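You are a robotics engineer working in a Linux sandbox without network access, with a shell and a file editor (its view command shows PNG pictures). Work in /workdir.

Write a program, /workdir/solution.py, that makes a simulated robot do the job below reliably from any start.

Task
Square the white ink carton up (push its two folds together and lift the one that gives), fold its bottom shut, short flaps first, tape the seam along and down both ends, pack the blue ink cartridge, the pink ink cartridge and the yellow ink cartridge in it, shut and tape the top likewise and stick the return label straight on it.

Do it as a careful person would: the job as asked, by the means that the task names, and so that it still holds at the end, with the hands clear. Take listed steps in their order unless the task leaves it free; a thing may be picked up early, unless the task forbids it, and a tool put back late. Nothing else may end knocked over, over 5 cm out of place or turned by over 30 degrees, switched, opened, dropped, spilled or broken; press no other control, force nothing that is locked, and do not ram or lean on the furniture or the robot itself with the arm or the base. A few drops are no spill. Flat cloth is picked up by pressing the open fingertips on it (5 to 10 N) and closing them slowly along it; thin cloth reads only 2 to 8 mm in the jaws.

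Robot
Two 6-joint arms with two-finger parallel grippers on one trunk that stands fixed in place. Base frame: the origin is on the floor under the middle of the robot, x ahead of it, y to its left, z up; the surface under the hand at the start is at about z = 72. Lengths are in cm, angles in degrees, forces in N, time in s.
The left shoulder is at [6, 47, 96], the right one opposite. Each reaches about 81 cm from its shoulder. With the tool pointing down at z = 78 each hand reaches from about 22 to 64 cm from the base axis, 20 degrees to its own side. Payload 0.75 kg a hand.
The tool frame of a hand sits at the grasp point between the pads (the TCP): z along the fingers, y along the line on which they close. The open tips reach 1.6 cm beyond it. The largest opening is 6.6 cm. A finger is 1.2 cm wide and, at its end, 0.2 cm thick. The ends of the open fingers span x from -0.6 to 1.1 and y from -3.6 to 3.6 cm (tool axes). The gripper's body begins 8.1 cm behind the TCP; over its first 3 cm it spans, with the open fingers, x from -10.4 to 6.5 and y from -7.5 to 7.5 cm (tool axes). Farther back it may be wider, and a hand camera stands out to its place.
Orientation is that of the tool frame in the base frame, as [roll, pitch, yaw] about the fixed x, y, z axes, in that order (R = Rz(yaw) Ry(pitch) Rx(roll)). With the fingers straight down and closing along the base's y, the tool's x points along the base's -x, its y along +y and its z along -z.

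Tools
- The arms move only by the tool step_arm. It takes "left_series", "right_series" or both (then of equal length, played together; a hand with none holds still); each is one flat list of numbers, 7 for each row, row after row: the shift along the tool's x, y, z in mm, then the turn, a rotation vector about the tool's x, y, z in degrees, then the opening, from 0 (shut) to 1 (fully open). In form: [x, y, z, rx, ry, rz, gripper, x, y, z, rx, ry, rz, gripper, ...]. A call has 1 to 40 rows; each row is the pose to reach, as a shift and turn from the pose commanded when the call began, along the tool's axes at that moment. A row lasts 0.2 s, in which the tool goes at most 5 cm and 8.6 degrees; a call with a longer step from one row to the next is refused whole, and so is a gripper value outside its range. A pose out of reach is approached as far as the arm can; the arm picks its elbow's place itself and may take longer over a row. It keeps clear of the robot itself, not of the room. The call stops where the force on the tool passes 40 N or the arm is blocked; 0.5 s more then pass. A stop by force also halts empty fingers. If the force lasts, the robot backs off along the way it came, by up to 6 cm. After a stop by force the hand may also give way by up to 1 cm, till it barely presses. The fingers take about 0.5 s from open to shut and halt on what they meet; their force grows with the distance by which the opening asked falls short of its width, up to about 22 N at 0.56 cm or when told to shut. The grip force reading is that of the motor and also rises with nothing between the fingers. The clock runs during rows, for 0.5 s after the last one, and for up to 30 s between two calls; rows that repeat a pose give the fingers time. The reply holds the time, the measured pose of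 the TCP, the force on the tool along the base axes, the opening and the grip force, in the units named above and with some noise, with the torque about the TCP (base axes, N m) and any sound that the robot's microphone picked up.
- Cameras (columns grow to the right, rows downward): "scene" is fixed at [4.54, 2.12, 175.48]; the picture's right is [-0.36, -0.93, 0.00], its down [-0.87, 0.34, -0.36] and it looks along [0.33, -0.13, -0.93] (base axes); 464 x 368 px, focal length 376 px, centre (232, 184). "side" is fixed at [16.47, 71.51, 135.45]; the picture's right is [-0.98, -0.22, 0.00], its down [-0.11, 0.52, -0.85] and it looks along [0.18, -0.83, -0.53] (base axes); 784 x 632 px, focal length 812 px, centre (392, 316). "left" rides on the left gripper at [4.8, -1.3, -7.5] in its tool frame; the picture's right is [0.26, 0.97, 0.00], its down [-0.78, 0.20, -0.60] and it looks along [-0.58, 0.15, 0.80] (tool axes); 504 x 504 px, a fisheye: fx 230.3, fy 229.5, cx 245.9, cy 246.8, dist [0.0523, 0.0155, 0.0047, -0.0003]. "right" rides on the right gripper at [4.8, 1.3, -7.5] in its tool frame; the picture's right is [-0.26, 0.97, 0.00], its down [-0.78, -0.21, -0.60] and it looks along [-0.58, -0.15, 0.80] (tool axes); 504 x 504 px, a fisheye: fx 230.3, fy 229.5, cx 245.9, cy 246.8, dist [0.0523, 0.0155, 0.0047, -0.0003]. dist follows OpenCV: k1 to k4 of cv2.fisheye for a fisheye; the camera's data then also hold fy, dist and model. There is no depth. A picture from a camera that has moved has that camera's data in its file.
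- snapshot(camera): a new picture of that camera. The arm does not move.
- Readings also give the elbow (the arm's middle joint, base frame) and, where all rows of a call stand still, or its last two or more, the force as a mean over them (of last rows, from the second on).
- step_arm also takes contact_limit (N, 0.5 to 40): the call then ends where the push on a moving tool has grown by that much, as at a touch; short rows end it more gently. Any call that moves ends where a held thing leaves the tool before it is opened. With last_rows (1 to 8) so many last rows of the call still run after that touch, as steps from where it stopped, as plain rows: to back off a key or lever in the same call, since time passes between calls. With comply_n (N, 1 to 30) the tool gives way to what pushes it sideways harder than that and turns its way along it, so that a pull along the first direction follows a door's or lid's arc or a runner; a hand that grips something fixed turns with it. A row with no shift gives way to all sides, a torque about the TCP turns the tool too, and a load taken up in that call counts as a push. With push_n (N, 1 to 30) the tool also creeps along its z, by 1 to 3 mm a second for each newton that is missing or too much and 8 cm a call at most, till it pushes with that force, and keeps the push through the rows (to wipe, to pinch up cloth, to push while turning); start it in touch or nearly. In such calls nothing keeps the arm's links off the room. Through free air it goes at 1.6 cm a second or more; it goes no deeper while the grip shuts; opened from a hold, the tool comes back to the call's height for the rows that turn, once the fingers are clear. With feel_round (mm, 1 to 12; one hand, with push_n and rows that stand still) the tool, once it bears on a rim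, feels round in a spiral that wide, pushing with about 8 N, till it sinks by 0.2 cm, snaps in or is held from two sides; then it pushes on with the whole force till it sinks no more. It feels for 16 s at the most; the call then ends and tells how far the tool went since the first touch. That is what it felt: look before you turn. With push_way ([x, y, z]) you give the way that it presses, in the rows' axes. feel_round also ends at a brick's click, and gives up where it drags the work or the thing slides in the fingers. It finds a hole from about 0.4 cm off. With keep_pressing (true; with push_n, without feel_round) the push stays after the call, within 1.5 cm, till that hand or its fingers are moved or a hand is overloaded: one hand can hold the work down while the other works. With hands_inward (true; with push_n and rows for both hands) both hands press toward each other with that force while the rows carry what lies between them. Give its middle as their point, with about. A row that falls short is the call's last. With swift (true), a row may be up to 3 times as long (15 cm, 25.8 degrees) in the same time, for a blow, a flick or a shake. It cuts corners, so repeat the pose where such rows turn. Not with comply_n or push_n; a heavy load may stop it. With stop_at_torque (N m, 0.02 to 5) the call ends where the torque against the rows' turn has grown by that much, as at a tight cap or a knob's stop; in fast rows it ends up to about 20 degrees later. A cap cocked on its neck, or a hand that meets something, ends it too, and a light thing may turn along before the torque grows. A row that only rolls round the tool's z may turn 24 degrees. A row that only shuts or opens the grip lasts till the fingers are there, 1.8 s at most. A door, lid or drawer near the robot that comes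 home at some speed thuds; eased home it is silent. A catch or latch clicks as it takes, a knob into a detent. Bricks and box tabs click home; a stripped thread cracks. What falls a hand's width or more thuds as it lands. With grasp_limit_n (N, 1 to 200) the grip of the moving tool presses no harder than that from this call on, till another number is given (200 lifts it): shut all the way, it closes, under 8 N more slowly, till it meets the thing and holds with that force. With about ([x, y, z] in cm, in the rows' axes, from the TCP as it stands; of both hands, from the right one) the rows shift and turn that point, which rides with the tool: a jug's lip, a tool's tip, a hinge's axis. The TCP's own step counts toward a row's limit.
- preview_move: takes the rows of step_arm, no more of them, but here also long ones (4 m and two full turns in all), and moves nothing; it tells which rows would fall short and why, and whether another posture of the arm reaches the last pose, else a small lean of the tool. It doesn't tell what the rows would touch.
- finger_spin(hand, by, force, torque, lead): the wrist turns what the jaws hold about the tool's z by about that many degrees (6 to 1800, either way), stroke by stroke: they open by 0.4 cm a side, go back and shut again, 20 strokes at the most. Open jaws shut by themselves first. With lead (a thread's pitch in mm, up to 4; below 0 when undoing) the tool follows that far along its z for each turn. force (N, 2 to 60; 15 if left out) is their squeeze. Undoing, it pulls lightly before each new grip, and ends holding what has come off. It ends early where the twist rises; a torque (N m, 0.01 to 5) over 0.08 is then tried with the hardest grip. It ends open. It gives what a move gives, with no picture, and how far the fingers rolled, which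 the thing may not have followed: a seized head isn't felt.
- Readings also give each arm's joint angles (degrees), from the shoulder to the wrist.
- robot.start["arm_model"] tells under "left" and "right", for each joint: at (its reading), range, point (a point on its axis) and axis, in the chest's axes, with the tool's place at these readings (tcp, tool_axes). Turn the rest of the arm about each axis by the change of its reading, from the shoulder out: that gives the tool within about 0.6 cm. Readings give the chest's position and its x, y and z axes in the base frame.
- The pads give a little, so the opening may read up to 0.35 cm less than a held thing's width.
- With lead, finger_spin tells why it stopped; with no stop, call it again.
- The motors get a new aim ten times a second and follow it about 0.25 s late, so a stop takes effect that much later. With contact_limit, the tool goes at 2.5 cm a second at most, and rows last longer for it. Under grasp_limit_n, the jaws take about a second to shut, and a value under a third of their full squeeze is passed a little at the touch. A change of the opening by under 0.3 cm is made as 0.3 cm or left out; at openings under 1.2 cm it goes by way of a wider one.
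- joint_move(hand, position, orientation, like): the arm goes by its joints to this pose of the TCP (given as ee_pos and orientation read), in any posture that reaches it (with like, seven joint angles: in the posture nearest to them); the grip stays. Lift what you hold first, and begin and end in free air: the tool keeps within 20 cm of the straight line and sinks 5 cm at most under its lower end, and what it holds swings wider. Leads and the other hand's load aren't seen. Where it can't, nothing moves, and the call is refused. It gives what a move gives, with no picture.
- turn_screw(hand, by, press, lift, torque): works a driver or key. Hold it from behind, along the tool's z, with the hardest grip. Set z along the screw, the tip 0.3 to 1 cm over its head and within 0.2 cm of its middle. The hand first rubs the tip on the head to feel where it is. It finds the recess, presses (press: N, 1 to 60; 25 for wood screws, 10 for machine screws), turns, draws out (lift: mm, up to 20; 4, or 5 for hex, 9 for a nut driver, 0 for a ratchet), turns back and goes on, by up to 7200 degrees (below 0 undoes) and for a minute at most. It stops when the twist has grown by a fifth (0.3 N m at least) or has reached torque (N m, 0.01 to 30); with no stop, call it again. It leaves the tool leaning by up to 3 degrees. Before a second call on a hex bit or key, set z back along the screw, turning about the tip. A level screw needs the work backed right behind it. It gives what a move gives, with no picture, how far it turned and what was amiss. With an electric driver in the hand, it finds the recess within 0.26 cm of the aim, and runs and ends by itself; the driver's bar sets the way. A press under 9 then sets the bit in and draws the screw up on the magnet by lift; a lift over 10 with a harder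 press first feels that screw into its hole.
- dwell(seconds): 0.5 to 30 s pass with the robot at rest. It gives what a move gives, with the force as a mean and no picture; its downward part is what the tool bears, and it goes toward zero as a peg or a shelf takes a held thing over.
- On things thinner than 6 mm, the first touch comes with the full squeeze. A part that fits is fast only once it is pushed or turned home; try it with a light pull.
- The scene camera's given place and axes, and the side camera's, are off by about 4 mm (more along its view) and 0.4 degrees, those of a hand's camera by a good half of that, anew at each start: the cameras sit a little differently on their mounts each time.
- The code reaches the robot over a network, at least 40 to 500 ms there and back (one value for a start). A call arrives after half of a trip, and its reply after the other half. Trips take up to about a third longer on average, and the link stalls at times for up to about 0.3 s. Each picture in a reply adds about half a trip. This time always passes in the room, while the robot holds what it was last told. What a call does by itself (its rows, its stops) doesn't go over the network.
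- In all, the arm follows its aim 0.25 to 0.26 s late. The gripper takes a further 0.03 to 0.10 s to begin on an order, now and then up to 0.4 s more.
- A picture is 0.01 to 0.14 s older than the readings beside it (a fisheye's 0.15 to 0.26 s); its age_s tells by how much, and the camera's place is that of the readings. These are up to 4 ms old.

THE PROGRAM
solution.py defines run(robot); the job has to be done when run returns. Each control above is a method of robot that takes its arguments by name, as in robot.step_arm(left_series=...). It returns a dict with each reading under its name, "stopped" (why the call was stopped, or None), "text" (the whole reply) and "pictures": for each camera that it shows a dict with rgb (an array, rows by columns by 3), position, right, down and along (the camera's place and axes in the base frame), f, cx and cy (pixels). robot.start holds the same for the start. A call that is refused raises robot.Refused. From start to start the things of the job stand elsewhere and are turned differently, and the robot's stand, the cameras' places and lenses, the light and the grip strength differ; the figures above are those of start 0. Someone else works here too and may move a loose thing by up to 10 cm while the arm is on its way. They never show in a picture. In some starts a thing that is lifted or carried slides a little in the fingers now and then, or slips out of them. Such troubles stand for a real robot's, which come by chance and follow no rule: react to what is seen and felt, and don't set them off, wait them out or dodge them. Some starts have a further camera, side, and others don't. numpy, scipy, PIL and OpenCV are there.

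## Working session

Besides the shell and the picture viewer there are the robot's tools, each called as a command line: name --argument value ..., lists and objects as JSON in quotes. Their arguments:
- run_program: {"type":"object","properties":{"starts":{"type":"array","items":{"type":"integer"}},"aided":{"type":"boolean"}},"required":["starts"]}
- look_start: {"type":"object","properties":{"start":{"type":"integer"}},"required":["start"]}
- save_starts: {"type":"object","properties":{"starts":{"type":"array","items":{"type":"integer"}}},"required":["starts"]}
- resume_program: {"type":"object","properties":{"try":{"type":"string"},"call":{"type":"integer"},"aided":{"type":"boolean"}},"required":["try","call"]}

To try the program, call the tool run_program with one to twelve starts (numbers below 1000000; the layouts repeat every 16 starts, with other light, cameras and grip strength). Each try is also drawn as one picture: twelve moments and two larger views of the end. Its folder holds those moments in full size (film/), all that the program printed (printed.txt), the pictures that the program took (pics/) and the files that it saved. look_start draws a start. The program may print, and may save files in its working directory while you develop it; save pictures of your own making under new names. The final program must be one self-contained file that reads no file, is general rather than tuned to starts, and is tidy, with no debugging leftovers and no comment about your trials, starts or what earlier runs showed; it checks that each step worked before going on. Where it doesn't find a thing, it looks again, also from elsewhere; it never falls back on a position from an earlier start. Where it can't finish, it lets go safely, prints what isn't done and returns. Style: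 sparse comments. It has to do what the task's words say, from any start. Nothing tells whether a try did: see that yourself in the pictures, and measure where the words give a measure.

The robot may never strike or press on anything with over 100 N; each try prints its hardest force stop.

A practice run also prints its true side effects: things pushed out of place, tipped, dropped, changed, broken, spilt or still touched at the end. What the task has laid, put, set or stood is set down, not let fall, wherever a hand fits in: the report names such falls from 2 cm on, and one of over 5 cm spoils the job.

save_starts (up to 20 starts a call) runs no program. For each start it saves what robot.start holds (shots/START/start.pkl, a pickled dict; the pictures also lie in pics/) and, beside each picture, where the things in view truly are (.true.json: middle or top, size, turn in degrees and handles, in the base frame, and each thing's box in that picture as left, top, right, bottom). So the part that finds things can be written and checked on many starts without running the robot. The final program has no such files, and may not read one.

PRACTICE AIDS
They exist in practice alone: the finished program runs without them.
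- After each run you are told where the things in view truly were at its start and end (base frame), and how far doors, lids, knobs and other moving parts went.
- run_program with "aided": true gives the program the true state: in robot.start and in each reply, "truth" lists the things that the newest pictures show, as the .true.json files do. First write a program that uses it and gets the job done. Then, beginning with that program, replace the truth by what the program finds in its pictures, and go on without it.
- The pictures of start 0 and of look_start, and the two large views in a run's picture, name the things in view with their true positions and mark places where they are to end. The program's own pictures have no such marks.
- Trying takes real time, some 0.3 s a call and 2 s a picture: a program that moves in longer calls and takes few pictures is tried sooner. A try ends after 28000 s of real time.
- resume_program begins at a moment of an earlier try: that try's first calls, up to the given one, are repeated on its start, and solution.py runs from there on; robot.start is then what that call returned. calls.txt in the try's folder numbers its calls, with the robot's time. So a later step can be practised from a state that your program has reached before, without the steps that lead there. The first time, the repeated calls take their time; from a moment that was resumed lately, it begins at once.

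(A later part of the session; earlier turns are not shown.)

```bash
cd /workdir; cat dev/things.py; cat dev/dbg.py dev/truth.py dev/explain.py
```

```text
HALF, CARD, FLAP, LENGTH = np.array([11.15, 7.68]), 0.35, 7.5, 12.55
RIM = {'down': 17.4, 'up': 9.95}
SPOT, WORK_YAW, CLEAR = np.array([42., -9]), 143, (42.5, 4, 8)
OTHER = {'left': 'right', 'right': 'left', 'short': 'long', 'long': 'short'}
FACING = {'left': np.eye(4), 'right': pose(R=rot(Z, 180))}
ORIENTATIONS = [(azimuth, tilt, roll) for azimuth in range(0, 360, 20) for tilt in (0, 12, 24, 36, 48, 60)
                for roll in range(0, 360, 30) if tilt or not roll]
KINDS, WIDTH = ('short', 'long'), {'short': HALF[1], 'long': HALF[0]}
CARTRIDGE, LABEL = np.array([1.5, 4.5, 2.6]), np.array([5.7, 3.8])
COLOURS = ('blue', 'pink', 'yellow')
CARTRIDGES = [colour + ' cartridge' for colour in COLOURS]


class Failed(Exception):
    pass


    """A step is to be begun anew."""


class Thing:
    """Something that stands or lies on the table, placed by x, y, yaw and perhaps further numbers."""
    height, spread, yaws, marks, view = TABLE, [3, 3, 8], range(0, 360, 15), 0, None

    def __init__(self, x, y, yaw):
        self.numbers, self.frame = np.array([x, y, yaw]), placed(x, y, self.height, yaw)

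    def at(self, numbers):
        return type(self)(*numbers)

    def box(self):
        return self.frame @ self.body[0], self.body[1]

    def solids(self):
        return [corners(self.box())]

    def cover(self):
        return [self.box()]

    def seen(self, view):
        return view.pale

    def guesses(self):
        return [self.numbers]

    def found(self, rig, view, wide=False):
        """The thing as a view shows it, near this place or anywhere; None if it doesn't."""
        known = view.free(rig, [box for name in set(self.hiders) & set(rig.things) - {self.name, rig.held} for box in rig.things[name].cover()])
        starts = [[*x[:2], yaw, *x[3:]] for x in self.guesses() for yaw in (self.yaws if wide else x[2] + np.array([0, -10, 10]))]
        seen = closed(self.seen(view) * known, view.pixels(self.marks / 2))
        x, quality = view.locate(seen, known, lambda x: self.at(x).solids(), starts, self.spread, 45 if wide else 12)
        thing = self.at(x)
        thing.view = view
        thing.quality = rig.fitted = quality  #D
        return thing if quality > 0.5 else None


class Leaflet(Thing):
    name, yaws, hiders = 'leaflet', range(-30, 31, 15), ()
    body = span([0, -21.1, 0], [0.3, 21.1, 29.7], pose(R=rot(Y, 30)))


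class Label(Thing):
    """The label on its feeder, x from its free end into the feeder."""
    name, height, yaws, marks, hiders = 'label', 79.5, range(-60, 61, 15), 2, ('leaflet', 'carton')
    body = span([-5.7, -6, -7.5], [8.6, 6, 0])

    def at(self, numbers):
        return Label(*numbers[:2], wrap(numbers[2], 180))

    def solids(self):
        return [corners(span([*-LABEL, 0], [*LABEL, 0], self.frame))]

    def seen(self, view):
        return view.pale * ramp(view.bright, 0.55, 0.85)


class Gun(Thing):
    """The lying tape gun; its frame is in the roller, x away from the handle."""
    name, height, hiders = 'gun', 74.9, ('leaflet', 'carton')
    body = span([-29.5, -1.2, -2.9], [1.2, 11.3, 2.9])

    def solids(self):
        return [apply(self.frame, part) for part in GUN_BLUE]

    def cover(self):
        return [span([-29.4, 2, -1.5], [-15, 8, 1.5], self.frame), span([-15.5, 1, -2.6], [-5.5, 11, 2.6], self.frame), span([-6, -1, -2.6], [1, 4, 2.6], self.frame)]

    def seen(self, view):
        return view.tints['blue']


class Cartridge(Thing):
    height, yaws, marks, body = TABLE + CARTRIDGE[2], range(0, 180, 20), 0.8, span(-CARTRIDGE, CARTRIDGE)
    hiders = ('leaflet', 'label', 'carton', 'gun', *CARTRIDGES)

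    def __init__(self, colour, *numbers):
        super().__init__(*numbers)
        self.colour, self.name = colour, colour + ' cartridge'

    def at(self, numbers):
        return Cartridge(self.colour, *numbers)

    def seen(self, view):
        own = view.tints[self.colour]
        rest = np.maximum(view.pale, ramp(-view.bright, -0.36, -0.26)) * (1 + own - sum(view.tints.values()))
        return np.maximum(own, rest * grown(blur(own, 1) > 0.4, view.pixels(3)))


class Flat(Thing):
    """The lying carton: its frame is under the middle of the wall that stays on the table, x along the folds."""
    name, spread, yaws, hiders = 'carton', [3, 3, 8, 12], range(-45, 46, 9), ('leaflet', 'label', 'gun', *CARTRIDGES)

    def __init__(self, x, y, yaw, skew=2.):
        super().__init__(x, y, yaw)
        self.numbers, self.skew = np.array([x, y, yaw, skew]), abs(skew)

    def rise(self, skew=None):
        return np.array([0, -15 * cos(skew or self.skew), 0.35 + 15 * sin(skew or self.skew)])

    def box(self):
        return span([-LENGTH, self.rise()[1] - 11.2, 0], [LENGTH, 11.2, self.rise()[2] + CARD], self.frame)

    def solids(self):
        wall = corners(span([-LENGTH, -11.1, 0], [LENGTH, 11.1, CARD]))
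        return [apply(self.frame, np.vstack([wall, wall + self.rise()]))]

    def guesses(self):
        return [[*self.numbers[:3], skew] for skew in (self.skew, 2, 35)]


class Carton(Thing):
    """The standing carton: its frame lies level with the short flaps' hinges, x toward the left hand's end."""
    name, yaws, hiders = 'carton', range(10, 190, 6), Flat.hiders

    def __init__(self, way, x, y, yaw, skew=90., *angles):
        self.way, self.middle, self.yaw, self.skew = way, np.array([x, y]), wrap(yaw - 100, 180) + 100, skew
        self.frame = placed(x, y, TABLE + RIM[way], self.yaw)
        self.bent = dict(zip(itertools.product(HANDS, KINDS), angles or [0] * 4))

    @property
    def numbers(self):
        return np.array([*self.middle, self.yaw, self.skew, *self.bent.values()])

    @property
    def spread(self):
        return [3, 3, 8, 10 if self.way == 'down' else 3, *[0.1 if angle > 89 else 12 for angle in self.bent.values()]]

    @property
    def marks(self):
        return 10 * (min(self.bent.values()) > 89)

    def at(self, numbers):
        return Carton(self.way, *numbers, *self.numbers[len(numbers):])

    def bend(self, **angles):
        self.bent.update({(hand, kind): angle for hand in HANDS for kind, angle in angles.items()})

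    def hinge(self, hand, kind):
        """A flap's frame: x out of the carton, y along the hinge."""
        if kind == 'short':
            return self.frame @ FACING[hand] @ placed(HALF[0], 0, 0, self.skew - 90)
        side = -1 if self.yaw > 90 else 1
        return self.frame @ FACING[hand] @ placed(side * HALF[1] * cos(self.skew), side * HALF[1] * sin(self.skew), 0.4, side * 90)

    def flaps(self, *kinds):
        return [span([-CARD / 2, -WIDTH[kind], 0], [CARD / 2, WIDTH[kind], FLAP], self.hinge(hand, kind) @ pose(R=rot(Y, -angle)))
                for (hand, kind), angle in self.bent.items() if kind in kinds]

    def cover(self):
        walls = [span([-CARD / 2, -WIDTH[kind], -RIM[self.way]], [CARD / 2, WIDTH[kind], 0], self.hinge(hand, kind)) for hand, kind in self.bent]
        return walls + self.flaps(*KINDS)

    def solids(self):
        parts = [corners(box) for box in self.cover()]
        return parts + [np.vstack(parts[:4])] * (self.way == 'up')

    def box(self, flaps=True):
        out = 0.3 + flaps * FLAP * sin(-min(0, *self.bent.values()))
        above = flaps * (1 + FLAP * cos(min(90, *map(abs, self.bent.values()))))
        half = HALF * [1, sin(self.skew)] + [HALF[1] * abs(cos(self.skew)) + out, out]
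        return span([*-half, -RIM[self.way]], [*half, above], self.frame)

    def beyond(self, hand, kind):
        """The other hand's half of the room."""
        return span([-40, -40, -20], [-WIDTH[OTHER[kind]] - 0.7, 40, 40], self.hinge(hand, kind))

    def guesses(self):
        return [self.numbers + np.eye(8)[3] * self.spread[3] * more for more in (0, -1, 1, -2, 2)]


LOOKOUTS = [np.array([waist, -8, 92, 0, 88, roll]) for waist, roll in ((20, 0), (45, 90), (0, -90))]


def views(rig):
    """Views of the table: with the arms out of the way, then from the hands."""
    rig.swing(**PARKED)
    yield View(rig.picture('scene'))
    for angles in LOOKOUTS:
        rig.swing(**{hand: angles * MIRROR[hand] for hand in HANDS})
        yield from (View(rig.picture(hand)) for hand in HANDS)


def find(rig, *guesses):
    """Looks for a thing, which may be as any of the guesses has it, and notes where the others are now."""
    name = guesses[0].name
    rig.things[name] = guesses[0]
    for view in views(rig):
        for wide, guess in itertools.product((False, True), guesses):
            if thing := guess.found(rig, view, wide):
                rig.things[name] = thing
                for other in rig.things.values() if view.camera.name == 'scene' else ():
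                    rig.things[other.name] = other is not thing and other.found(rig, view) or other
                report(rig, 'find', thing, guess, wide)  #D
                return thing
            print('  !! not found', name, view.camera.name, wide, rig.fitted)  #D
    raise Failed(f'the {name} is not to be seen')


def apart(a, b):
    return np.linalg.norm(a.numbers[:2] - b.numbers[:2]) > 1.3 or abs(wrap(a.numbers[2] - b.numbers[2], 180)) > 8


def confirm(rig, thing, camera='scene'):
    """Makes sure that a thing was not moved while the hands were on their way."""
    doubted, rig.doubted = rig.doubted, None
    if not doubted or doubted.name != thing.name or apart(doubted, thing):
        seen = thing.found(rig, View(rig.picture(camera)))
        report(rig, 'confirm', seen, thing, camera)  #D
        if not seen or apart(seen, thing):
            rig.doubted, rig.things[thing.name] = thing, seen or thing
            raise Again(f'the {thing.name} has moved')


def approach(rig, thing, opening, camera='scene', **paths):
    rig.swing(**paths, grip={hand: opening for hand in paths})
    rig.learn(*paths)
    confirm(rig, thing, camera)


def survey(rig):
    if not (calibrate(rig) or calibrate(rig)):
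        raise Failed('the arms and cameras do not agree')
    view = next(views(rig))
    rig.table, middle = see_table(view), (45, 0, 0)
    for guess in (Leaflet(95, 0, 0), Flat(*middle), Label(50, 30, 0), Gun(60, -40, 0), *[Cartridge(colour, 45, -25, 0) for colour in COLOURS]):
        rig.things[guess.name] = guess.found(rig, view, wide=True) or find(rig, guess)
        report(rig, 'survey', rig.things[guess.name], guess, '')  #D
    return True


import pickle, builtins, os, time
T0 = time.time()
np.set_printoptions(precision=2, suppress=True, linewidth=200)
_out = open('out.txt', 'w')
def print(*a, **k):
    builtins.print(*a, **k, file=_out, flush=True)
_Rig = Rig
class Rig(_Rig):
    calls = -1
    ignore = ()
    has_side = False
    quiet = False
    last_truth = {}
    def read(self, r):
        self.calls += 1
        with open('replies.txt', 'a') as f: f.write('#%d\n' % self.calls + r['text'] + '\n\n')
        extra = [l[:170] for l in r['text'].split('\n') if l and not re.match(r'(left|right)_|chest|stops so far|time_s|(left|right) joints allow|picture|heard: (rip|snap)', l)]
        if extra and self.calls: print('  !!', self.calls, extra)
        return super().read(r)
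    def plan(self, goals, speed, turn):
        rows = super().plan(goals, speed, turn)
        for h in goals:
            Q = np.array([r[h] for r in rows])
            if overrun(Q).any(): print('  !! limits', h, Q.min(0), Q.max(0))
            P = np.array([apply(chain(h, q)[0], hull(self.arms[h].grip)) for q in Q])
            boxes = {'platform': (pose([-10, 0, 80]), np.array([25, 70, 3.5]))}
            c = clearance(P, boxes['platform'])
            if c.min() < 0.3: print('  !! near platform', h, '%.1f' % c.min())
        return rows
    def snap(self, cam, tag):
        r = self.robot.snapshot(camera=cam)
        p = r['pictures'][cam]
        self.calls += 1
        self.last_truth = r
        pickle.dump(dict(cam=self.placed(cam, p).__dict__, pic=p, at={h: a.at for h, a in self.arms.items()}, q={h: a.q for h, a in self.arms.items()}, truth=r.get('truth')), open(f'{tag}_{cam}.pkl', 'wb'))
        cv2.imwrite(f'{tag}_{cam}.png', p['rgb'][..., ::-1])
        return r
    def picture(self, cam):
        return self.placed(cam, self.snap(cam, 'p%03d' % (self.calls + 1))['pictures'][cam])
    def save(self, tag):
        more = {k: v for k, v in self.__dict__.items() if k not in ('robot', 'arms', 'left', 'right', 'reply', 'last_truth', 'things', 'home', 'doubted')}
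        pack = lambda t: t and (type(t).__name__, {k: v for k, v in t.__dict__.items() if k != 'view'})
        pickle.dump(dict(arms={h: dict(a.__dict__) for h, a in self.arms.items()}, more=more, things={n: pack(t) for n, t in self.things.items()},
                         home=pack(self.home), doubted=pack(self.doubted)), open(f'ck_{self.calls}.pkl', 'wb'))
        print('ck', tag, self.calls, 't', round(self.reply['time_s']), 'real', round(time.time() - T0))
    def load(self, path):
        d = pickle.load(open('/workdir/runs/' + path, 'rb'))
        for h, a in self.arms.items():
            for k in set(d['arms'][h]) - {'reading', 'angles', 'opening', 'force'}: setattr(a, k, d['arms'][h][k])
        self.__dict__.update(d['more'])
        def unpack(p):
            if p:
                t = object.__new__(globals()[p[0]]); t.__dict__.update(p[1]); return t
        self.things = {n: unpack(p) for n, p in d['things'].items()}
        self.home, self.doubted = unpack(d['home']), unpack(d['doubted'])
        return self
SHORT = {'left wall': 'LW', 'right wall': 'RW', 'back wall': 'BW', 'left bottom flap': 'lb', 'right bottom flap': 'rb', 'front bottom flap': 'fb', 'back bottom flap': 'bb', 'left top flap': 'lt', 'right top flap': 'rt', 'front top flap': 'ft', 'back top flap': 'bt'}
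def state(r):
    s = ''
    for t in sorted(r.get('truth') or [], key=lambda t: t['name']):
        n = t['name'].replace('white ink carton', '').strip()
        if n in SHORT and round(t['now']) and n not in ('back wall', 'right wall'): s += ' %s=%d' % (SHORT[n], round(t['now']))
        elif n == '': s += ' C=%s/%d/%d' % (t['centre'], t['yaw'], t['tilt'])
    return s
def rep(rig, tag, cam=None, hands=HANDS, frame=np.eye(4)):
    r = rig.reply
    for c in (cam or '').split(): r = rig.snap(c, tag)
    f = lambda v, n=1: ','.join('%.*f' % (n, x) for x in v)
    print(tag, *['%s %s lag %s F %s |' % (h[0], f(apply(inverse(frame), rig.arms[h].tip)), f(rig.arms[h].lag @ frame[:3, :3]), f(rig.arms[h].force, 0)) for h in hands], state(r))
def thing(r, name):
    for t in r['truth']:
        if t['name'] == name: return t
def gun_in_tool(rig, r):
    t = thing(r, 'blue tape gun')
    c, h = apply(inverse(rig.right.at), [t['centre'], t['handles'][0]])
    side = np.sign(c[1] - h[1])
    d = c - h
    u = unit([d[0], 0, d[2]])
    v = side * Y
    R = np.column_stack([u, v, np.cross(u, v)])
    a = math.degrees(math.atan2(d @ v, d @ u) - math.atan2(1.75, 9.35))
    R = R @ rot(Z, a)
    return pose(c - R @ [-13.75, 5.1, 0], R)
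def trace(rig, tag, cam='scene'):
    if rig.quiet: cam = ''
    cam = ' '.join(c for c in cam.split() if c != 'side' or rig.has_side)
    rep(rig, '%03d%s' % (rig.calls, tag.replace(' ', '')), cam)
def report(rig, what, thing, guess, how):
    if thing is None: return print('  !!', what, guess.name, 'not seen %.2f' % rig.fitted)
    print(what, 'q%.2f' % thing.quality, compare(rig.last_truth.get('truth'), thing), '| off', ','.join('%.1f' % v for v in thing.numbers[:3] - guess.numbers[:3]), how or '')
def run_steps(rig, first=0, last=99):
    if not first: rig.has_side = 'side' in rig.robot.start['pictures']
    for k, (name, step, rounds) in enumerate(STEPS):
        if first <= k <= last:
            print('####', k, name)
            rig.step = k
            try: persist(rig, step, rounds)
            except Failed as why: return print('FAILED', why)
            rig.save('after %d' % k)
def seam_report(seam, goal, push, gun):
    rig = seam.rig
    r = rig.last_truth
    angles = lambda G: '%3.0f %4.1f' % (math.degrees(math.atan2(-G[0, 0], -G[2, 0])), math.degrees(math.asin(G[1, 0])))
    f = lambda v: ','.join('%.1f' % x for x in v)
    line = '  %s p%s seen %s %s' % (f(goal), list(map(int, push)), f(gun[:3, 3]), angles(gun))
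    if r.get('truth') and thing(r, 'blue tape gun'):
        G = inverse(seam.frame) @ rig.right.at @ gun_in_tool(rig, r) @ pose([.4, .05, 0])
        line += ' true %s %s' % (f(G[:3, 3]), angles(G))
    print(line, 'lead', f(seam.lead), 'dr %.0f' % rig.fitted[2], ''.join(rig.sounds).replace(',', '').split())

def true_numbers(truth, thing):
    T = {t['name']: t for t in truth or []}
    c = {n.replace('white ink carton', '').strip(): t for n, t in T.items() if 'carton' in n}
    if isinstance(thing, Cartridge):
        t = T.get(thing.colour + ' ink cartridge')
        return t and [*t['centre'][:2], thing.numbers[2] + wrap(t['yaw'] - thing.numbers[2], 180)]
    if isinstance(thing, Gun):
        t = T.get('blue tape gun')
        return t and [*(placed(*t['centre'], t['yaw']) @ pose([14.15, -5.05, 0]))[:2, 3], thing.numbers[2] + wrap(t['yaw'] - thing.numbers[2])]
    if isinstance(thing, Label):
        t = T.get('return label')
        return t and [*t['centre'][:2], wrap(t['yaw'] + 90)]
    if isinstance(thing, Flat) and 'left wall' in c:
        th, yaw = c['left wall']['now'], heading(-np.array(c['left wall']['axis']))
        return [*(np.array(c['left wall']['centre']) - rot(Z, yaw) @ [0, 11 - 7.5 * cos(th), 0])[:2], yaw, th]
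    if isinstance(thing, Carton) and '' in c:
        t = c['']
        th = next((c[k]['now'] for k in ('left wall', 'right wall') if k in c), None) or (180 - c['back wall']['now'] if 'back wall' in c else 90)
        sign = 1 if thing.way == 'down' else -1
        mid = np.array([*t['centre'][:2], 0]) - 7.68 * rot(Z, t['yaw'] + 180) @ [cos(th), sign * sin(th), 0]
        x = [*mid[:2], thing.yaw + wrap(t['yaw'] - thing.yaw, 180), th if sign > 0 else 180 - th]
        for key in thing.bent:
            flaps = [f for n, f in c.items() if ('bottom' if sign > 0 else 'top') + ' flap' in n and np.linalg.norm(np.array(f['pivot']) - thing.hinge(*key)[:3, 3]) < 4]
            x.append(flaps[0]['now'] if flaps else math.nan)
        return x
def compare(truth, thing):
    x = true_numbers(truth, thing)
    f = lambda v: ','.join('%.1f' % a if k < 4 else '%.0f' % a for k, a in enumerate(v))
    return '%s %s' % (thing.name[:6], f(thing.numbers)) + (' err ' + f(thing.numbers - x) if x else '')

def explain(rig, make, option, least, made, boxes, skin):
    line = '  choose %s %s %.1f' % (make.__qualname__.split('.')[0], np.round(option, 1), least)
    if least > 2.5:
        names = {str(b[0]): n for n, b in [*[(n, t.box()) for n, t in rig.things.items()], ('platform', FURNITURE[0]), ('table', FURNITURE[1])]}
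        for hand, P in made.items():
            P = np.array(P)
            cost, q = strain(hand, P, rig.arms[hand].aim)
            Q, spare = postures(hand, P)
            Q = min(Q, key=lambda Q: np.abs(Q[0] - q).sum())
            line += ' | %s strain %.1f' % (hand[0], cost)
            if cost > 1.2: line += ' q %s..%s spare %.1f' % (Q.min(0).round(), Q.max(0).round(), spare.min())
            for k, box in enumerate(boxes):
                c = clearance(skin @ P[:, :3, :3].swapaxes(-1, -2) + P[:, None, :3, 3], box)
                if c.min() < 0.6: line += ' %s@%d %.1f' % (names.get(str(box[0]), k), c.argmin(), c.min())
    print(line)
```

```bash
cd /workdir; sed -n 1,330p dev/job.py
```

```text
def on_flap(hinge, angle, radius, off=0.35, along=0.):
    return apply(hinge, rot(Y, -angle) @ [off, along, radius])


def both(function):
    return {hand: function(hand) for hand in HANDS}


def series(stages):
    return both(lambda hand: [stage[hand] for stage in stages])


def clear_way(rig, flat):
    """Frames through which the flat carton can slide to where both folds are in reach."""
    rim = apply(inverse(flat.frame), box_points(flat.box(), 2))
    room = lambda frame: min(clearance(apply(frame, rim), box) for box in rig.boxes('carton'))
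    frames = lambda x, y, yaw, first: [flat.frame, shifted(flat.frame, first * Y), placed(x, y, TABLE, yaw)]

    def dislike(x, y, yaw, first):
        A, B, C = frames(x, y, yaw, first)
        crowded = max(0, 1.5 - min(room(blend(B, C, s)) for s in np.linspace(0.15, 1, 6))) + max(0, 3 - room(C)) / 3
        return 3 * crowded + (2 * abs(x - CLEAR[0]) + abs(y - CLEAR[1]) + abs(yaw - CLEAR[2]) / 3 + abs(first) / 2) / 4

    return frames(*min(itertools.product((41, 42.5, 44), range(0, 9, 2), (0, 4, 8), (0, 2, -2)), key=lambda place: dislike(*place)))


def draw(rig, flat, way):
    """Slides the flat carton with a hand pressing on either end."""

    def path(hand, y, height):
        def pressing(*orientation):
            tool = lambda frame, z: frame @ tip_pose([-1, y, height + z], toward(*orientation))
            return {hand: [tool(way[0], 9), *[tool(frame, 0) for frame in way], tool(way[-1], 9)]}

        return pressing(*choose(rig, itertools.product(range(0, 360, 20), (5, 14), (0, 180)), pressing, rig.room('carton'), 0.5)[0])[hand]

    paths = {'left': path('left', 8, 0.8), 'right': path('right', -22.5, 1.1)}
    to = lambda *numbers: both(lambda hand: [paths[hand][k] for k in numbers])
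    approach(rig, flat, 0.5, **paths)
    rig.go(**to(1), speed=1.2, hold=0)
    rig.go(**to(1), push=both(lambda hand: -5 * Z), hold=1)
    rig.go(**to(2, 3), speed=0.8, turn=2, hold=2)
    trace(rig, 'drawn')
    rig.go(**to(3), push=both(lambda hand: 0 * Z), hold=0)
    rig.go(**to(4), hold=0)
    rig.things['carton'] = Flat(*way[-1][:2, 3], heading(way[-1][:3, 0]))


def squeeze(rig, flat):
    """Pushes the folds together and lifts the right one with the pad of a finger."""
    left_fold = lambda out, up: [-3, 11.3 + out, up]
    right_fold = lambda skew, out, up: flat.rise(skew) + [-3, -11.1 - out, up - 0.65]

    def stop(lean, roll):
        places = [(1.3, 12, 25), (1.3, 2, 25), (1.3, 0.15, 25), *[(0, 0.15, tilt) for tilt in (25, 25, 28, 33, 36)], (0.5, 13, 36)]
        return {'left': [flat.frame @ tip_pose(left_fold(out, up), rot(Y, -lean) @ toward(-90, tilt, roll)) for out, up, tilt in places]}

    def lifter(lean, roll):
        places = [(2, 1.2, 12, 17), (2, 1.2, 2, 17), (2, 1.2, 0, 17), (2, 0, 0, 17), (22, 0, 0, 17), (40, 0, 0, 22), (60, 0, -0.3, 25),
                  (78, 0, -0.6, 25), (40, 3, 8, 22)]
        return {'right': [flat.frame @ tip_pose(right_fold(*place), rot(Y, -lean) @ toward(90, tilt, roll), TIP - 3.3 * sin(roll) * Y)
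                          for *place, tilt in places]}

    path = {}
    for make, opening in ((stop, 0), (lifter, 1)):
        option, _ = choose(rig, itertools.product((0, 10, 20), (90, -90)), make, rig.room('carton'), opening, dislike=lambda lean, roll: lean / 50)
        path.update(make(*option))
    to = lambda *numbers: both(lambda hand: [path[hand][k] for k in numbers])
    inward = lambda force: {'left': -force * flat.frame[:3, 1] - 4 * Z, 'right': force * flat.frame[:3, 1]}
    rig.swing(**path, grip={'left': 0, 'right': 1})
    confirm(rig, flat)
    rig.go(**to(1), speed=1.5)
    rig.learn(*HANDS)
    rig.go(**to(2, 3), speed=0.5, hold=1)
    trace(rig, 'touch', 'side scene')
    rig.go(**to(3), push=inward(9), hold=1)
    trace(rig, 'pinched')
    rig.go(**to(4), speed=0.5, hold=1)
    trace(rig, 'lifted', 'side scene')
    force = min(36, 26 + 5 * rig.count['squeezes'])
    rig.count['squeezes'] += 1
    for part in (0.7, 0.85, 1):
        rig.go(**to(4), push=inward(part * force), hold=1)
        trace(rig, 'squeezed')
    rig.go(**to(5), push=inward(5), speed=0.6, hold=1)
    trace(rig, 'a40')
    rig.go(**to(6, 7), push=inward(1), speed=0.8, hold=8)
    trace(rig, 'a80', 'side scene')
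    rig.go(**to(6, 5), push=inward(0), speed=1, hold=0)
    rig.go(**to(8), push=both(lambda hand: 0 * Z), speed=1.5, hold=0)
    rig.things['carton'] = flat.at([*flat.numbers[:3], 33])


def stand(rig, flat):
    """Lifts the half open carton by its upper flap and stands it on end."""
    pinch = flat.rise() * [0, 0.5, 1] + [2.3 - LENGTH, 0, -0.15]
    start = apply(flat.frame, pinch)

    def stages(slant, dip, roll, turn):
        tool = lambda p, pitch, frame=flat.frame: tip_pose(p, frame[:3, :3] @ rot(Y, pitch) @ toward(slant, 90, roll))
        height = lambda pitch: (2 * LENGTH - 2.3) * sin(pitch) + pinch[2] * (cos(pitch) - 1)
        end = placed(SPOT[0], -5, TABLE + 2 * LENGTH - 2.3, turn)
        hang = apply(end, [5.5, 0, 2.5])
        return {'right': [tool(start + 9 * Z - 4.5 * flat.frame[:3, 0], dip), tool(start + Z - 4.5 * flat.frame[:3, 0], dip),
                          tool(start, dip), tool(start + [0.5, 0, 0.6 * height(dip)], dip),
                          tool(start + [0.8, 0, height(dip) + 1.2], dip), tool([start[0] + 1, start[1], hang[2] - 2], dip + 10),
                          tool((start + hang) / 2 * [1, 1, 0] + (hang[2] + 1.5) * Z, 60, blend(flat.frame, end, 0.5)),
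                          tool(hang, 90, end), tool(hang - 3.1 * Z, 90, end), tool(hang + 4 * Z, 90, end)]}

    option, _ = choose(rig, itertools.product(range(-10, 51, 10), (20, 26, 32, 38), (90, -90), range(-20, 31, 10)), stages, rig.room('carton'), 0.9,
                       dislike=lambda slant, dip, roll, turn: abs(slant) / 100 + dip / 50 + abs(20 - turn) / 50)
    path = stages(*option)['right']
    approach(rig, flat, 0.9, right=path)
    rig.go(right=path[1:3], speed=1, hold=1)
    trace(rig, 'astride', 'side scene')
    rig.go(right=path[3], speed=0.6, grip={'right': 0.3}, ease=True, hold=0)
    rig.go(right=path[4], speed=0.6, grip={'right': 0}, ease=True)
    trace(rig, 'pinched', 'side scene')
    rig.go(right=path[5:8], speed=1.5, turn=4)
    rig.learn('right')
    trace(rig, 'hang', 'side scene')
    rig.go(right=path[8], speed=0.5)
    trace(rig, 'down')
    rig.jaws(right=0.5)
    rig.go(right=path[9], hold=0)
    rig.things['carton'] = Carton('down', SPOT[0], -5, 90 + option[3], 45)


def corner_grips(frame, diagonal, skew, depth, tilt, slant=0, roll=0, back=0.):
    """Both hands with their open jaws astride opposite upright edges, so far below the frame."""
    half = (skew if diagonal > 0 else 180 - skew) / 2
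    edge = placed(*HALF[0] * X + diagonal * HALF[1] * rot(Z, skew) @ X - depth * Z, diagonal * half)
    point = [CARD / 2 / sin(half) - 3.3 * cos(half) * cos(slant), 3.3 * sin(half)**2 / cos(half) * sin(slant), 0]
    grip = edge @ tip_pose(point + (back + 0.55 * cos(tilt)) * rot(Z, slant) @ X, toward(180 + slant, tilt, roll))
    return both(lambda hand: frame @ FACING[hand] @ grip)


def diagonal_heading(diagonal, skew=90):
    return heading(HALF[0] * X + diagonal * HALF[1] * rot(Z, skew) @ X)


def overbend(rig, carton):
    """Pushes two upright edges toward each other, past square, so that the walls spring back to square."""
    diagonal = 1 if carton.skew < 91 else -1
    angle = 171 - carton.skew if diagonal < 0 else min(152, rig.count['bent'] + 1.5 * (91 - carton.skew)) if rig.count['bent'] else 137
    skews = [*np.linspace(carton.skew, angle, 5), (angle + 90) / 2, 90 - 4 * diagonal]
    opening = lambda skew: min(1, sin((skew if diagonal > 0 else 180 - skew) / 2))
    line = carton.yaw + diagonal_heading(diagonal, carton.skew)

    def stages(tilt, slant):
        grips = lambda skew, back=0: corner_grips(placed(*carton.frame[:3, 3], line - diagonal_heading(diagonal, skew)),
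                                                  diagonal, skew, 4.5, tilt, slant, back=back)
        return series([grips(carton.skew, 6), *map(grips, skews), grips(skews[-1], 5)])

    option, _ = choose(rig, itertools.product((55, 65, 75), (0, -10, 10, -20, 20)), stages, rig.room('carton'), 0.8,
                       dislike=lambda tilt, slant: abs(slant) / 20)
    path = stages(*option)
    approach(rig, carton, opening(carton.skew) + 0.1, **path)
    for k, skew in enumerate(skews, 1):
        rig.go(**both(lambda hand: path[hand][k]), grip=both(lambda hand: opening(skew)), ease=True, speed=0.7, turn=3, hold=7 * (k == 5))
        trace(rig, 'skew%d' % skew)
    rig.go(**both(lambda hand: path[hand][-1]), hold=0)
    rig.count['bent'] = max(angle, rig.count['bent'])
    rig.things['carton'] = carton.at([*carton.middle, line - diagonal_heading(diagonal), 90])


def square_up(rig):
    carton = find(rig, rig.things['carton'], Flat(*SPOT, 0, 35))
    if isinstance(carton, Carton):
        return abs(carton.skew - 91) < 4.5 or overbend(rig, carton)
    if carton.skew > 18:
        return stand(rig, carton)
    way = clear_way(rig, carton)
    return squeeze(rig, carton) if max(np.divide(gap(way[0], way[-1]), [2, 6])) < 1 else draw(rig, carton, way)


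def flip(rig, carton):
    """Turns the carton over about a diagonal, clamped between both hands."""
    depth, line = 4.75, carton.yaw + diagonal_heading(-1, carton.skew)
    start = carton.frame @ pose(-depth * Z)

    def frames(x, y, sense, way):
        turned = lambda part, z: pose([x, y, z], rot(rot(Z, way) @ X, 180 * sense * part) @ rot(Z, way - line) @ start[:3, :3])
        return [turned(0, start[2, 3]), *[turned(part, np.interp(part, [0, 0.6, 1], [90.5, 91.5, 80])) for part in np.linspace(0, 1, 9)], turned(1, 77.3)]

    def stages(tilt, *place):
        tilts = [tilt, *(90 + (tilt - 90) * np.cos(np.linspace(0, math.pi, 9))), 180 - tilt]
        grips = lambda frame, tilt, back=0: corner_grips(frame, -1, carton.skew, 0, tilt, roll=180, back=back)
        way = frames(*place)
        return series([grips(start, tilt, 6), grips(start, tilt), *map(grips, way, tilts), grips(way[-1], tilts[-1], 4)])

    option, _ = choose(rig, itertools.product((55, 62, 70), (40, 43), (-7, -4, -1), (1, -1), (80, 90, 100)), stages, rig.room('carton'), 0.7,
                       dislike=lambda tilt, x, y, sense, way: (70 - tilt) / 30 + abs(y + 4) / 20 + (100 - way) / 100)
    path = stages(*option)
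    part = lambda first, last: both(lambda hand: path[hand][first:last])
    clamp = lambda way, force: {'left': -force * rot(Z, way) @ X, 'right': force * rot(Z, way) @ X}
    approach(rig, carton, 0.7, **path)
    rig.go(**part(1, 2), speed=1, hold=0)
    rig.go(**part(1, 2), push=clamp(line, 10), hold=1)
    rig.go(**part(2, 3), push=clamp(option[-1], 11), speed=1.2, turn=3, hold=1)
    trace(rig, 'clamped')
    rig.go(**part(3, 4), speed=1, hold=1)
    trace(rig, 'up', 'side scene')
    rig.go(**part(4, 12), speed=1.5, turn=5, hold=1)
    trace(rig, 'over', 'side scene')
    rig.go(**part(12, 13), speed=0.6, hold=1)
    trace(rig, 'down')
    rig.go(**part(12, 13), push=clamp(0, 0), hold=1)
    rig.go(**part(13, 14), speed=1.5, hold=0)
    end = frames(*option[1:])[-1]
    rig.things['carton'] = Carton('up', *end[:2, 3], heading(end[:3, 0]), 180 - carton.skew)


def turn_over(rig):
    carton = find(rig, rig.things['carton'], Carton('down', *SPOT, 120, 90, 90, 90, 90, 90))
    return carton.way == 'up' or flip(rig, carton)


def astray(carton, slack=1.):
    return np.linalg.norm(carton.middle - SPOT) > 2 * slack or abs(carton.yaw - WORK_YAW) > 6 * slack


def steer(rig, carton):
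    """Turns and slides the carton toward the working place by its edges."""
    turn = WORK_YAW - carton.yaw

    def stages(diagonal, part, tilt, slant):
        end = carton.at([*SPOT, carton.yaw + part * turn]).frame
        grips = lambda frame, back=0: corner_grips(frame, diagonal, carton.skew, 2.5, tilt, slant, back=back)
        return series([grips(carton.frame, 4), *[grips(blend(carton.frame, end, s)) for s in np.linspace(0, 1, 4)], grips(end, 4)])

    tilts = (60, 70) if min(carton.bent.values()) < -20 else (40, 50, 60)
    option, _ = choose(rig, itertools.product((1, -1), np.linspace(0, 1, 21), tilts, (0, -20, 20)), stages, rig.room('carton'), 0.7,
                       dislike=lambda diagonal, part, tilt, slant: abs(turn) * (1 - part) / 5 + abs(slant) / 80)
    path = stages(*option)
    approach(rig, carton, sin((carton.skew if option[0] > 0 else 180 - carton.skew) / 2), **path)
    rig.go(**both(lambda hand: path[hand][1]), speed=1, hold=1)
    rig.go(**both(lambda hand: path[hand][2:-1]), speed=1.2, turn=3, hold=1)
    trace(rig, 'steered')
    rig.go(**both(lambda hand: path[hand][-1]), hold=1)
    rig.things['carton'] = carton.at([*SPOT, carton.yaw + option[1] * turn])


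def fingertip(rig, hand, points, boxes, allowed, spared=2.4):
    """Poses that lead shut fingertips along some points."""
    shifts = np.array([pose(point) for point in points])

    def along(*orientation):
        return {hand: shifts @ tip_pose([0, 0, 0], toward(*orientation))}

    option, _ = choose(rig, [o for o in ORIENTATIONS if allowed(toward(*o)[:, 2])], along, boxes, spared=spared,
                       dislike=lambda azimuth, tilt, roll: tilt / 200)
    return list(along(*option)[hand])


def splay(rig, carton, kind):
    """Bends a pair of flaps outward to make room for the hand."""
    angle = {'long': 75, 'short': 90}[kind]

    def path(hand):
        points = [on_flap(carton.hinge(hand, kind), a, 6, -0.4) for a in np.linspace(35, -angle, 5)]
        boxes = [*rig.room('carton'), carton.beyond(hand, kind), carton.box(flaps=False), *carton.flaps(OTHER[kind])]
        return fingertip(rig, hand, [points[0] + 5 * Z, *points, points[-1] + 4 * Z, points[-1] + 10 * Z], boxes, lambda z: z[2] < -0.9)

    paths = both(path)
    approach(rig, carton, 0, **paths)
    rig.go(**both(lambda hand: paths[hand][1:-2]), speed=1.2)
    rig.wait(6)
    rig.go(**both(lambda hand: paths[hand][-2:]), speed=1.5)
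    carton.bend(**{kind: -0.5 * angle})
    trace(rig, 'splayed')


def fold(rig, carton, kind, hands, angle):
    """Pushes flaps over with the fingertips, which stay on them."""

    def path(hand):
        hinge, start = carton.hinge(hand, kind), min(0, carton.bent[hand, kind])
        along = -3.2 * (kind == 'short' and hand == 'right')
        points = [on_flap(hinge, a, r, along=along) for a, r in ((start - 22, 10), (start - 22, 8.5), *[(a, 5.5) for a in np.linspace(start - 10, angle, 6)])]
        boxes = [*rig.room('carton'), carton.box(flaps=False), *carton.flaps('long' if kind == 'short' else None)]
        boxes += [carton.beyond(hand, kind)] if len(hands) > 1 else hand_boxes(rig.arms[OTHER[hand]].goal)
        return fingertip(rig, hand, [points[0] + 5 * Z, *points[1:]], boxes, lambda z: z @ hinge[:3, 0] < (0.55 if start < -20 else 0.2) * z[2])

    paths = {hand: path(hand) for hand in hands}
    rig.swing(**paths, grip={hand: 0 for hand in hands})
    rig.learn(*hands)
    if kind == 'short':
        confirm(rig, carton)
    rig.go(**{hand: paths[hand][1:5] for hand in hands}, speed=1.2)
    trace(rig, 'half')
    rig.go(**{hand: paths[hand][5:] for hand in hands}, speed=1.2)
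    trace(rig, 'folded', 'side scene')
    carton.bent.update({(hand, kind): 75 for hand in hands})


def withdraw(rig, carton, kind, hands):
    """Lets folded flaps come up gently."""
    path = lambda hand: [tip_pose(on_flap(carton.hinge(hand, kind), a, r), rig.arms[hand].goal[:3, :3]) for a, r in ((60, 6), (35, 7.5), (20, 13))]
    rig.go(**{hand: path(hand) for hand in hands}, push={hand: 0 * Z for hand in hands}, speed=1.5, hold=1)


def crease(rig, carton, hand):
    """Pinches a short flap against its wall, so that it stays down."""
    hinge = carton.hinge(hand, 'short')

    def stages(azimuth, tilt, along):
        places = ((2.2, 9), (2.2, -2.7), (0.5, -2.7), (0.7, 0), (0.7, 10))
        return {hand: [hinge @ tip_pose([-inside, along, z], toward(azimuth, tilt)) for inside, z in places]}

    options = itertools.product([side + turn for side in (90, -90) for turn in (-20, -10, 0, 10, 20)], (0, 8, 16), (-2, -1, 0, 1, 2))
    option, _ = choose(rig, options, stages, [*rig.room('carton'), *carton.flaps('long'), *hand_boxes(rig.arms[OTHER[hand]].goal)], 1,
                       dislike=lambda azimuth, tilt, along: abs(abs(azimuth) - 90) / 100 + abs(along) / 20)
    above, astride, shut, loose, clear = stages(*option)[hand]
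    rig.swing(**{hand: [above, astride, shut]}, grip={hand: 1})
    rig.learn(hand)
    rig.go(**{hand: astride}, speed=1.2, push={hand: -4 * Z}, hold=1)
    rig.go(**{hand: shut}, speed=0.3, grip={hand: 0.26}, ease=True)
    trace(rig, 'creased', 'side scene')
    rig.wait(6)
    rig.go(**{hand: loose}, speed=0.8, grip={hand: 0.4}, push={hand: 0 * Z}, hold=1)
    rig.go(**{hand: clear}, hold=1)
    trace(rig, 'sprung')


def shut(rig, carton):
    """Short flaps first: the left one is creased and the right one held down, till a long flap traps them."""
    fold(rig, carton, 'short', HANDS, 102)
```

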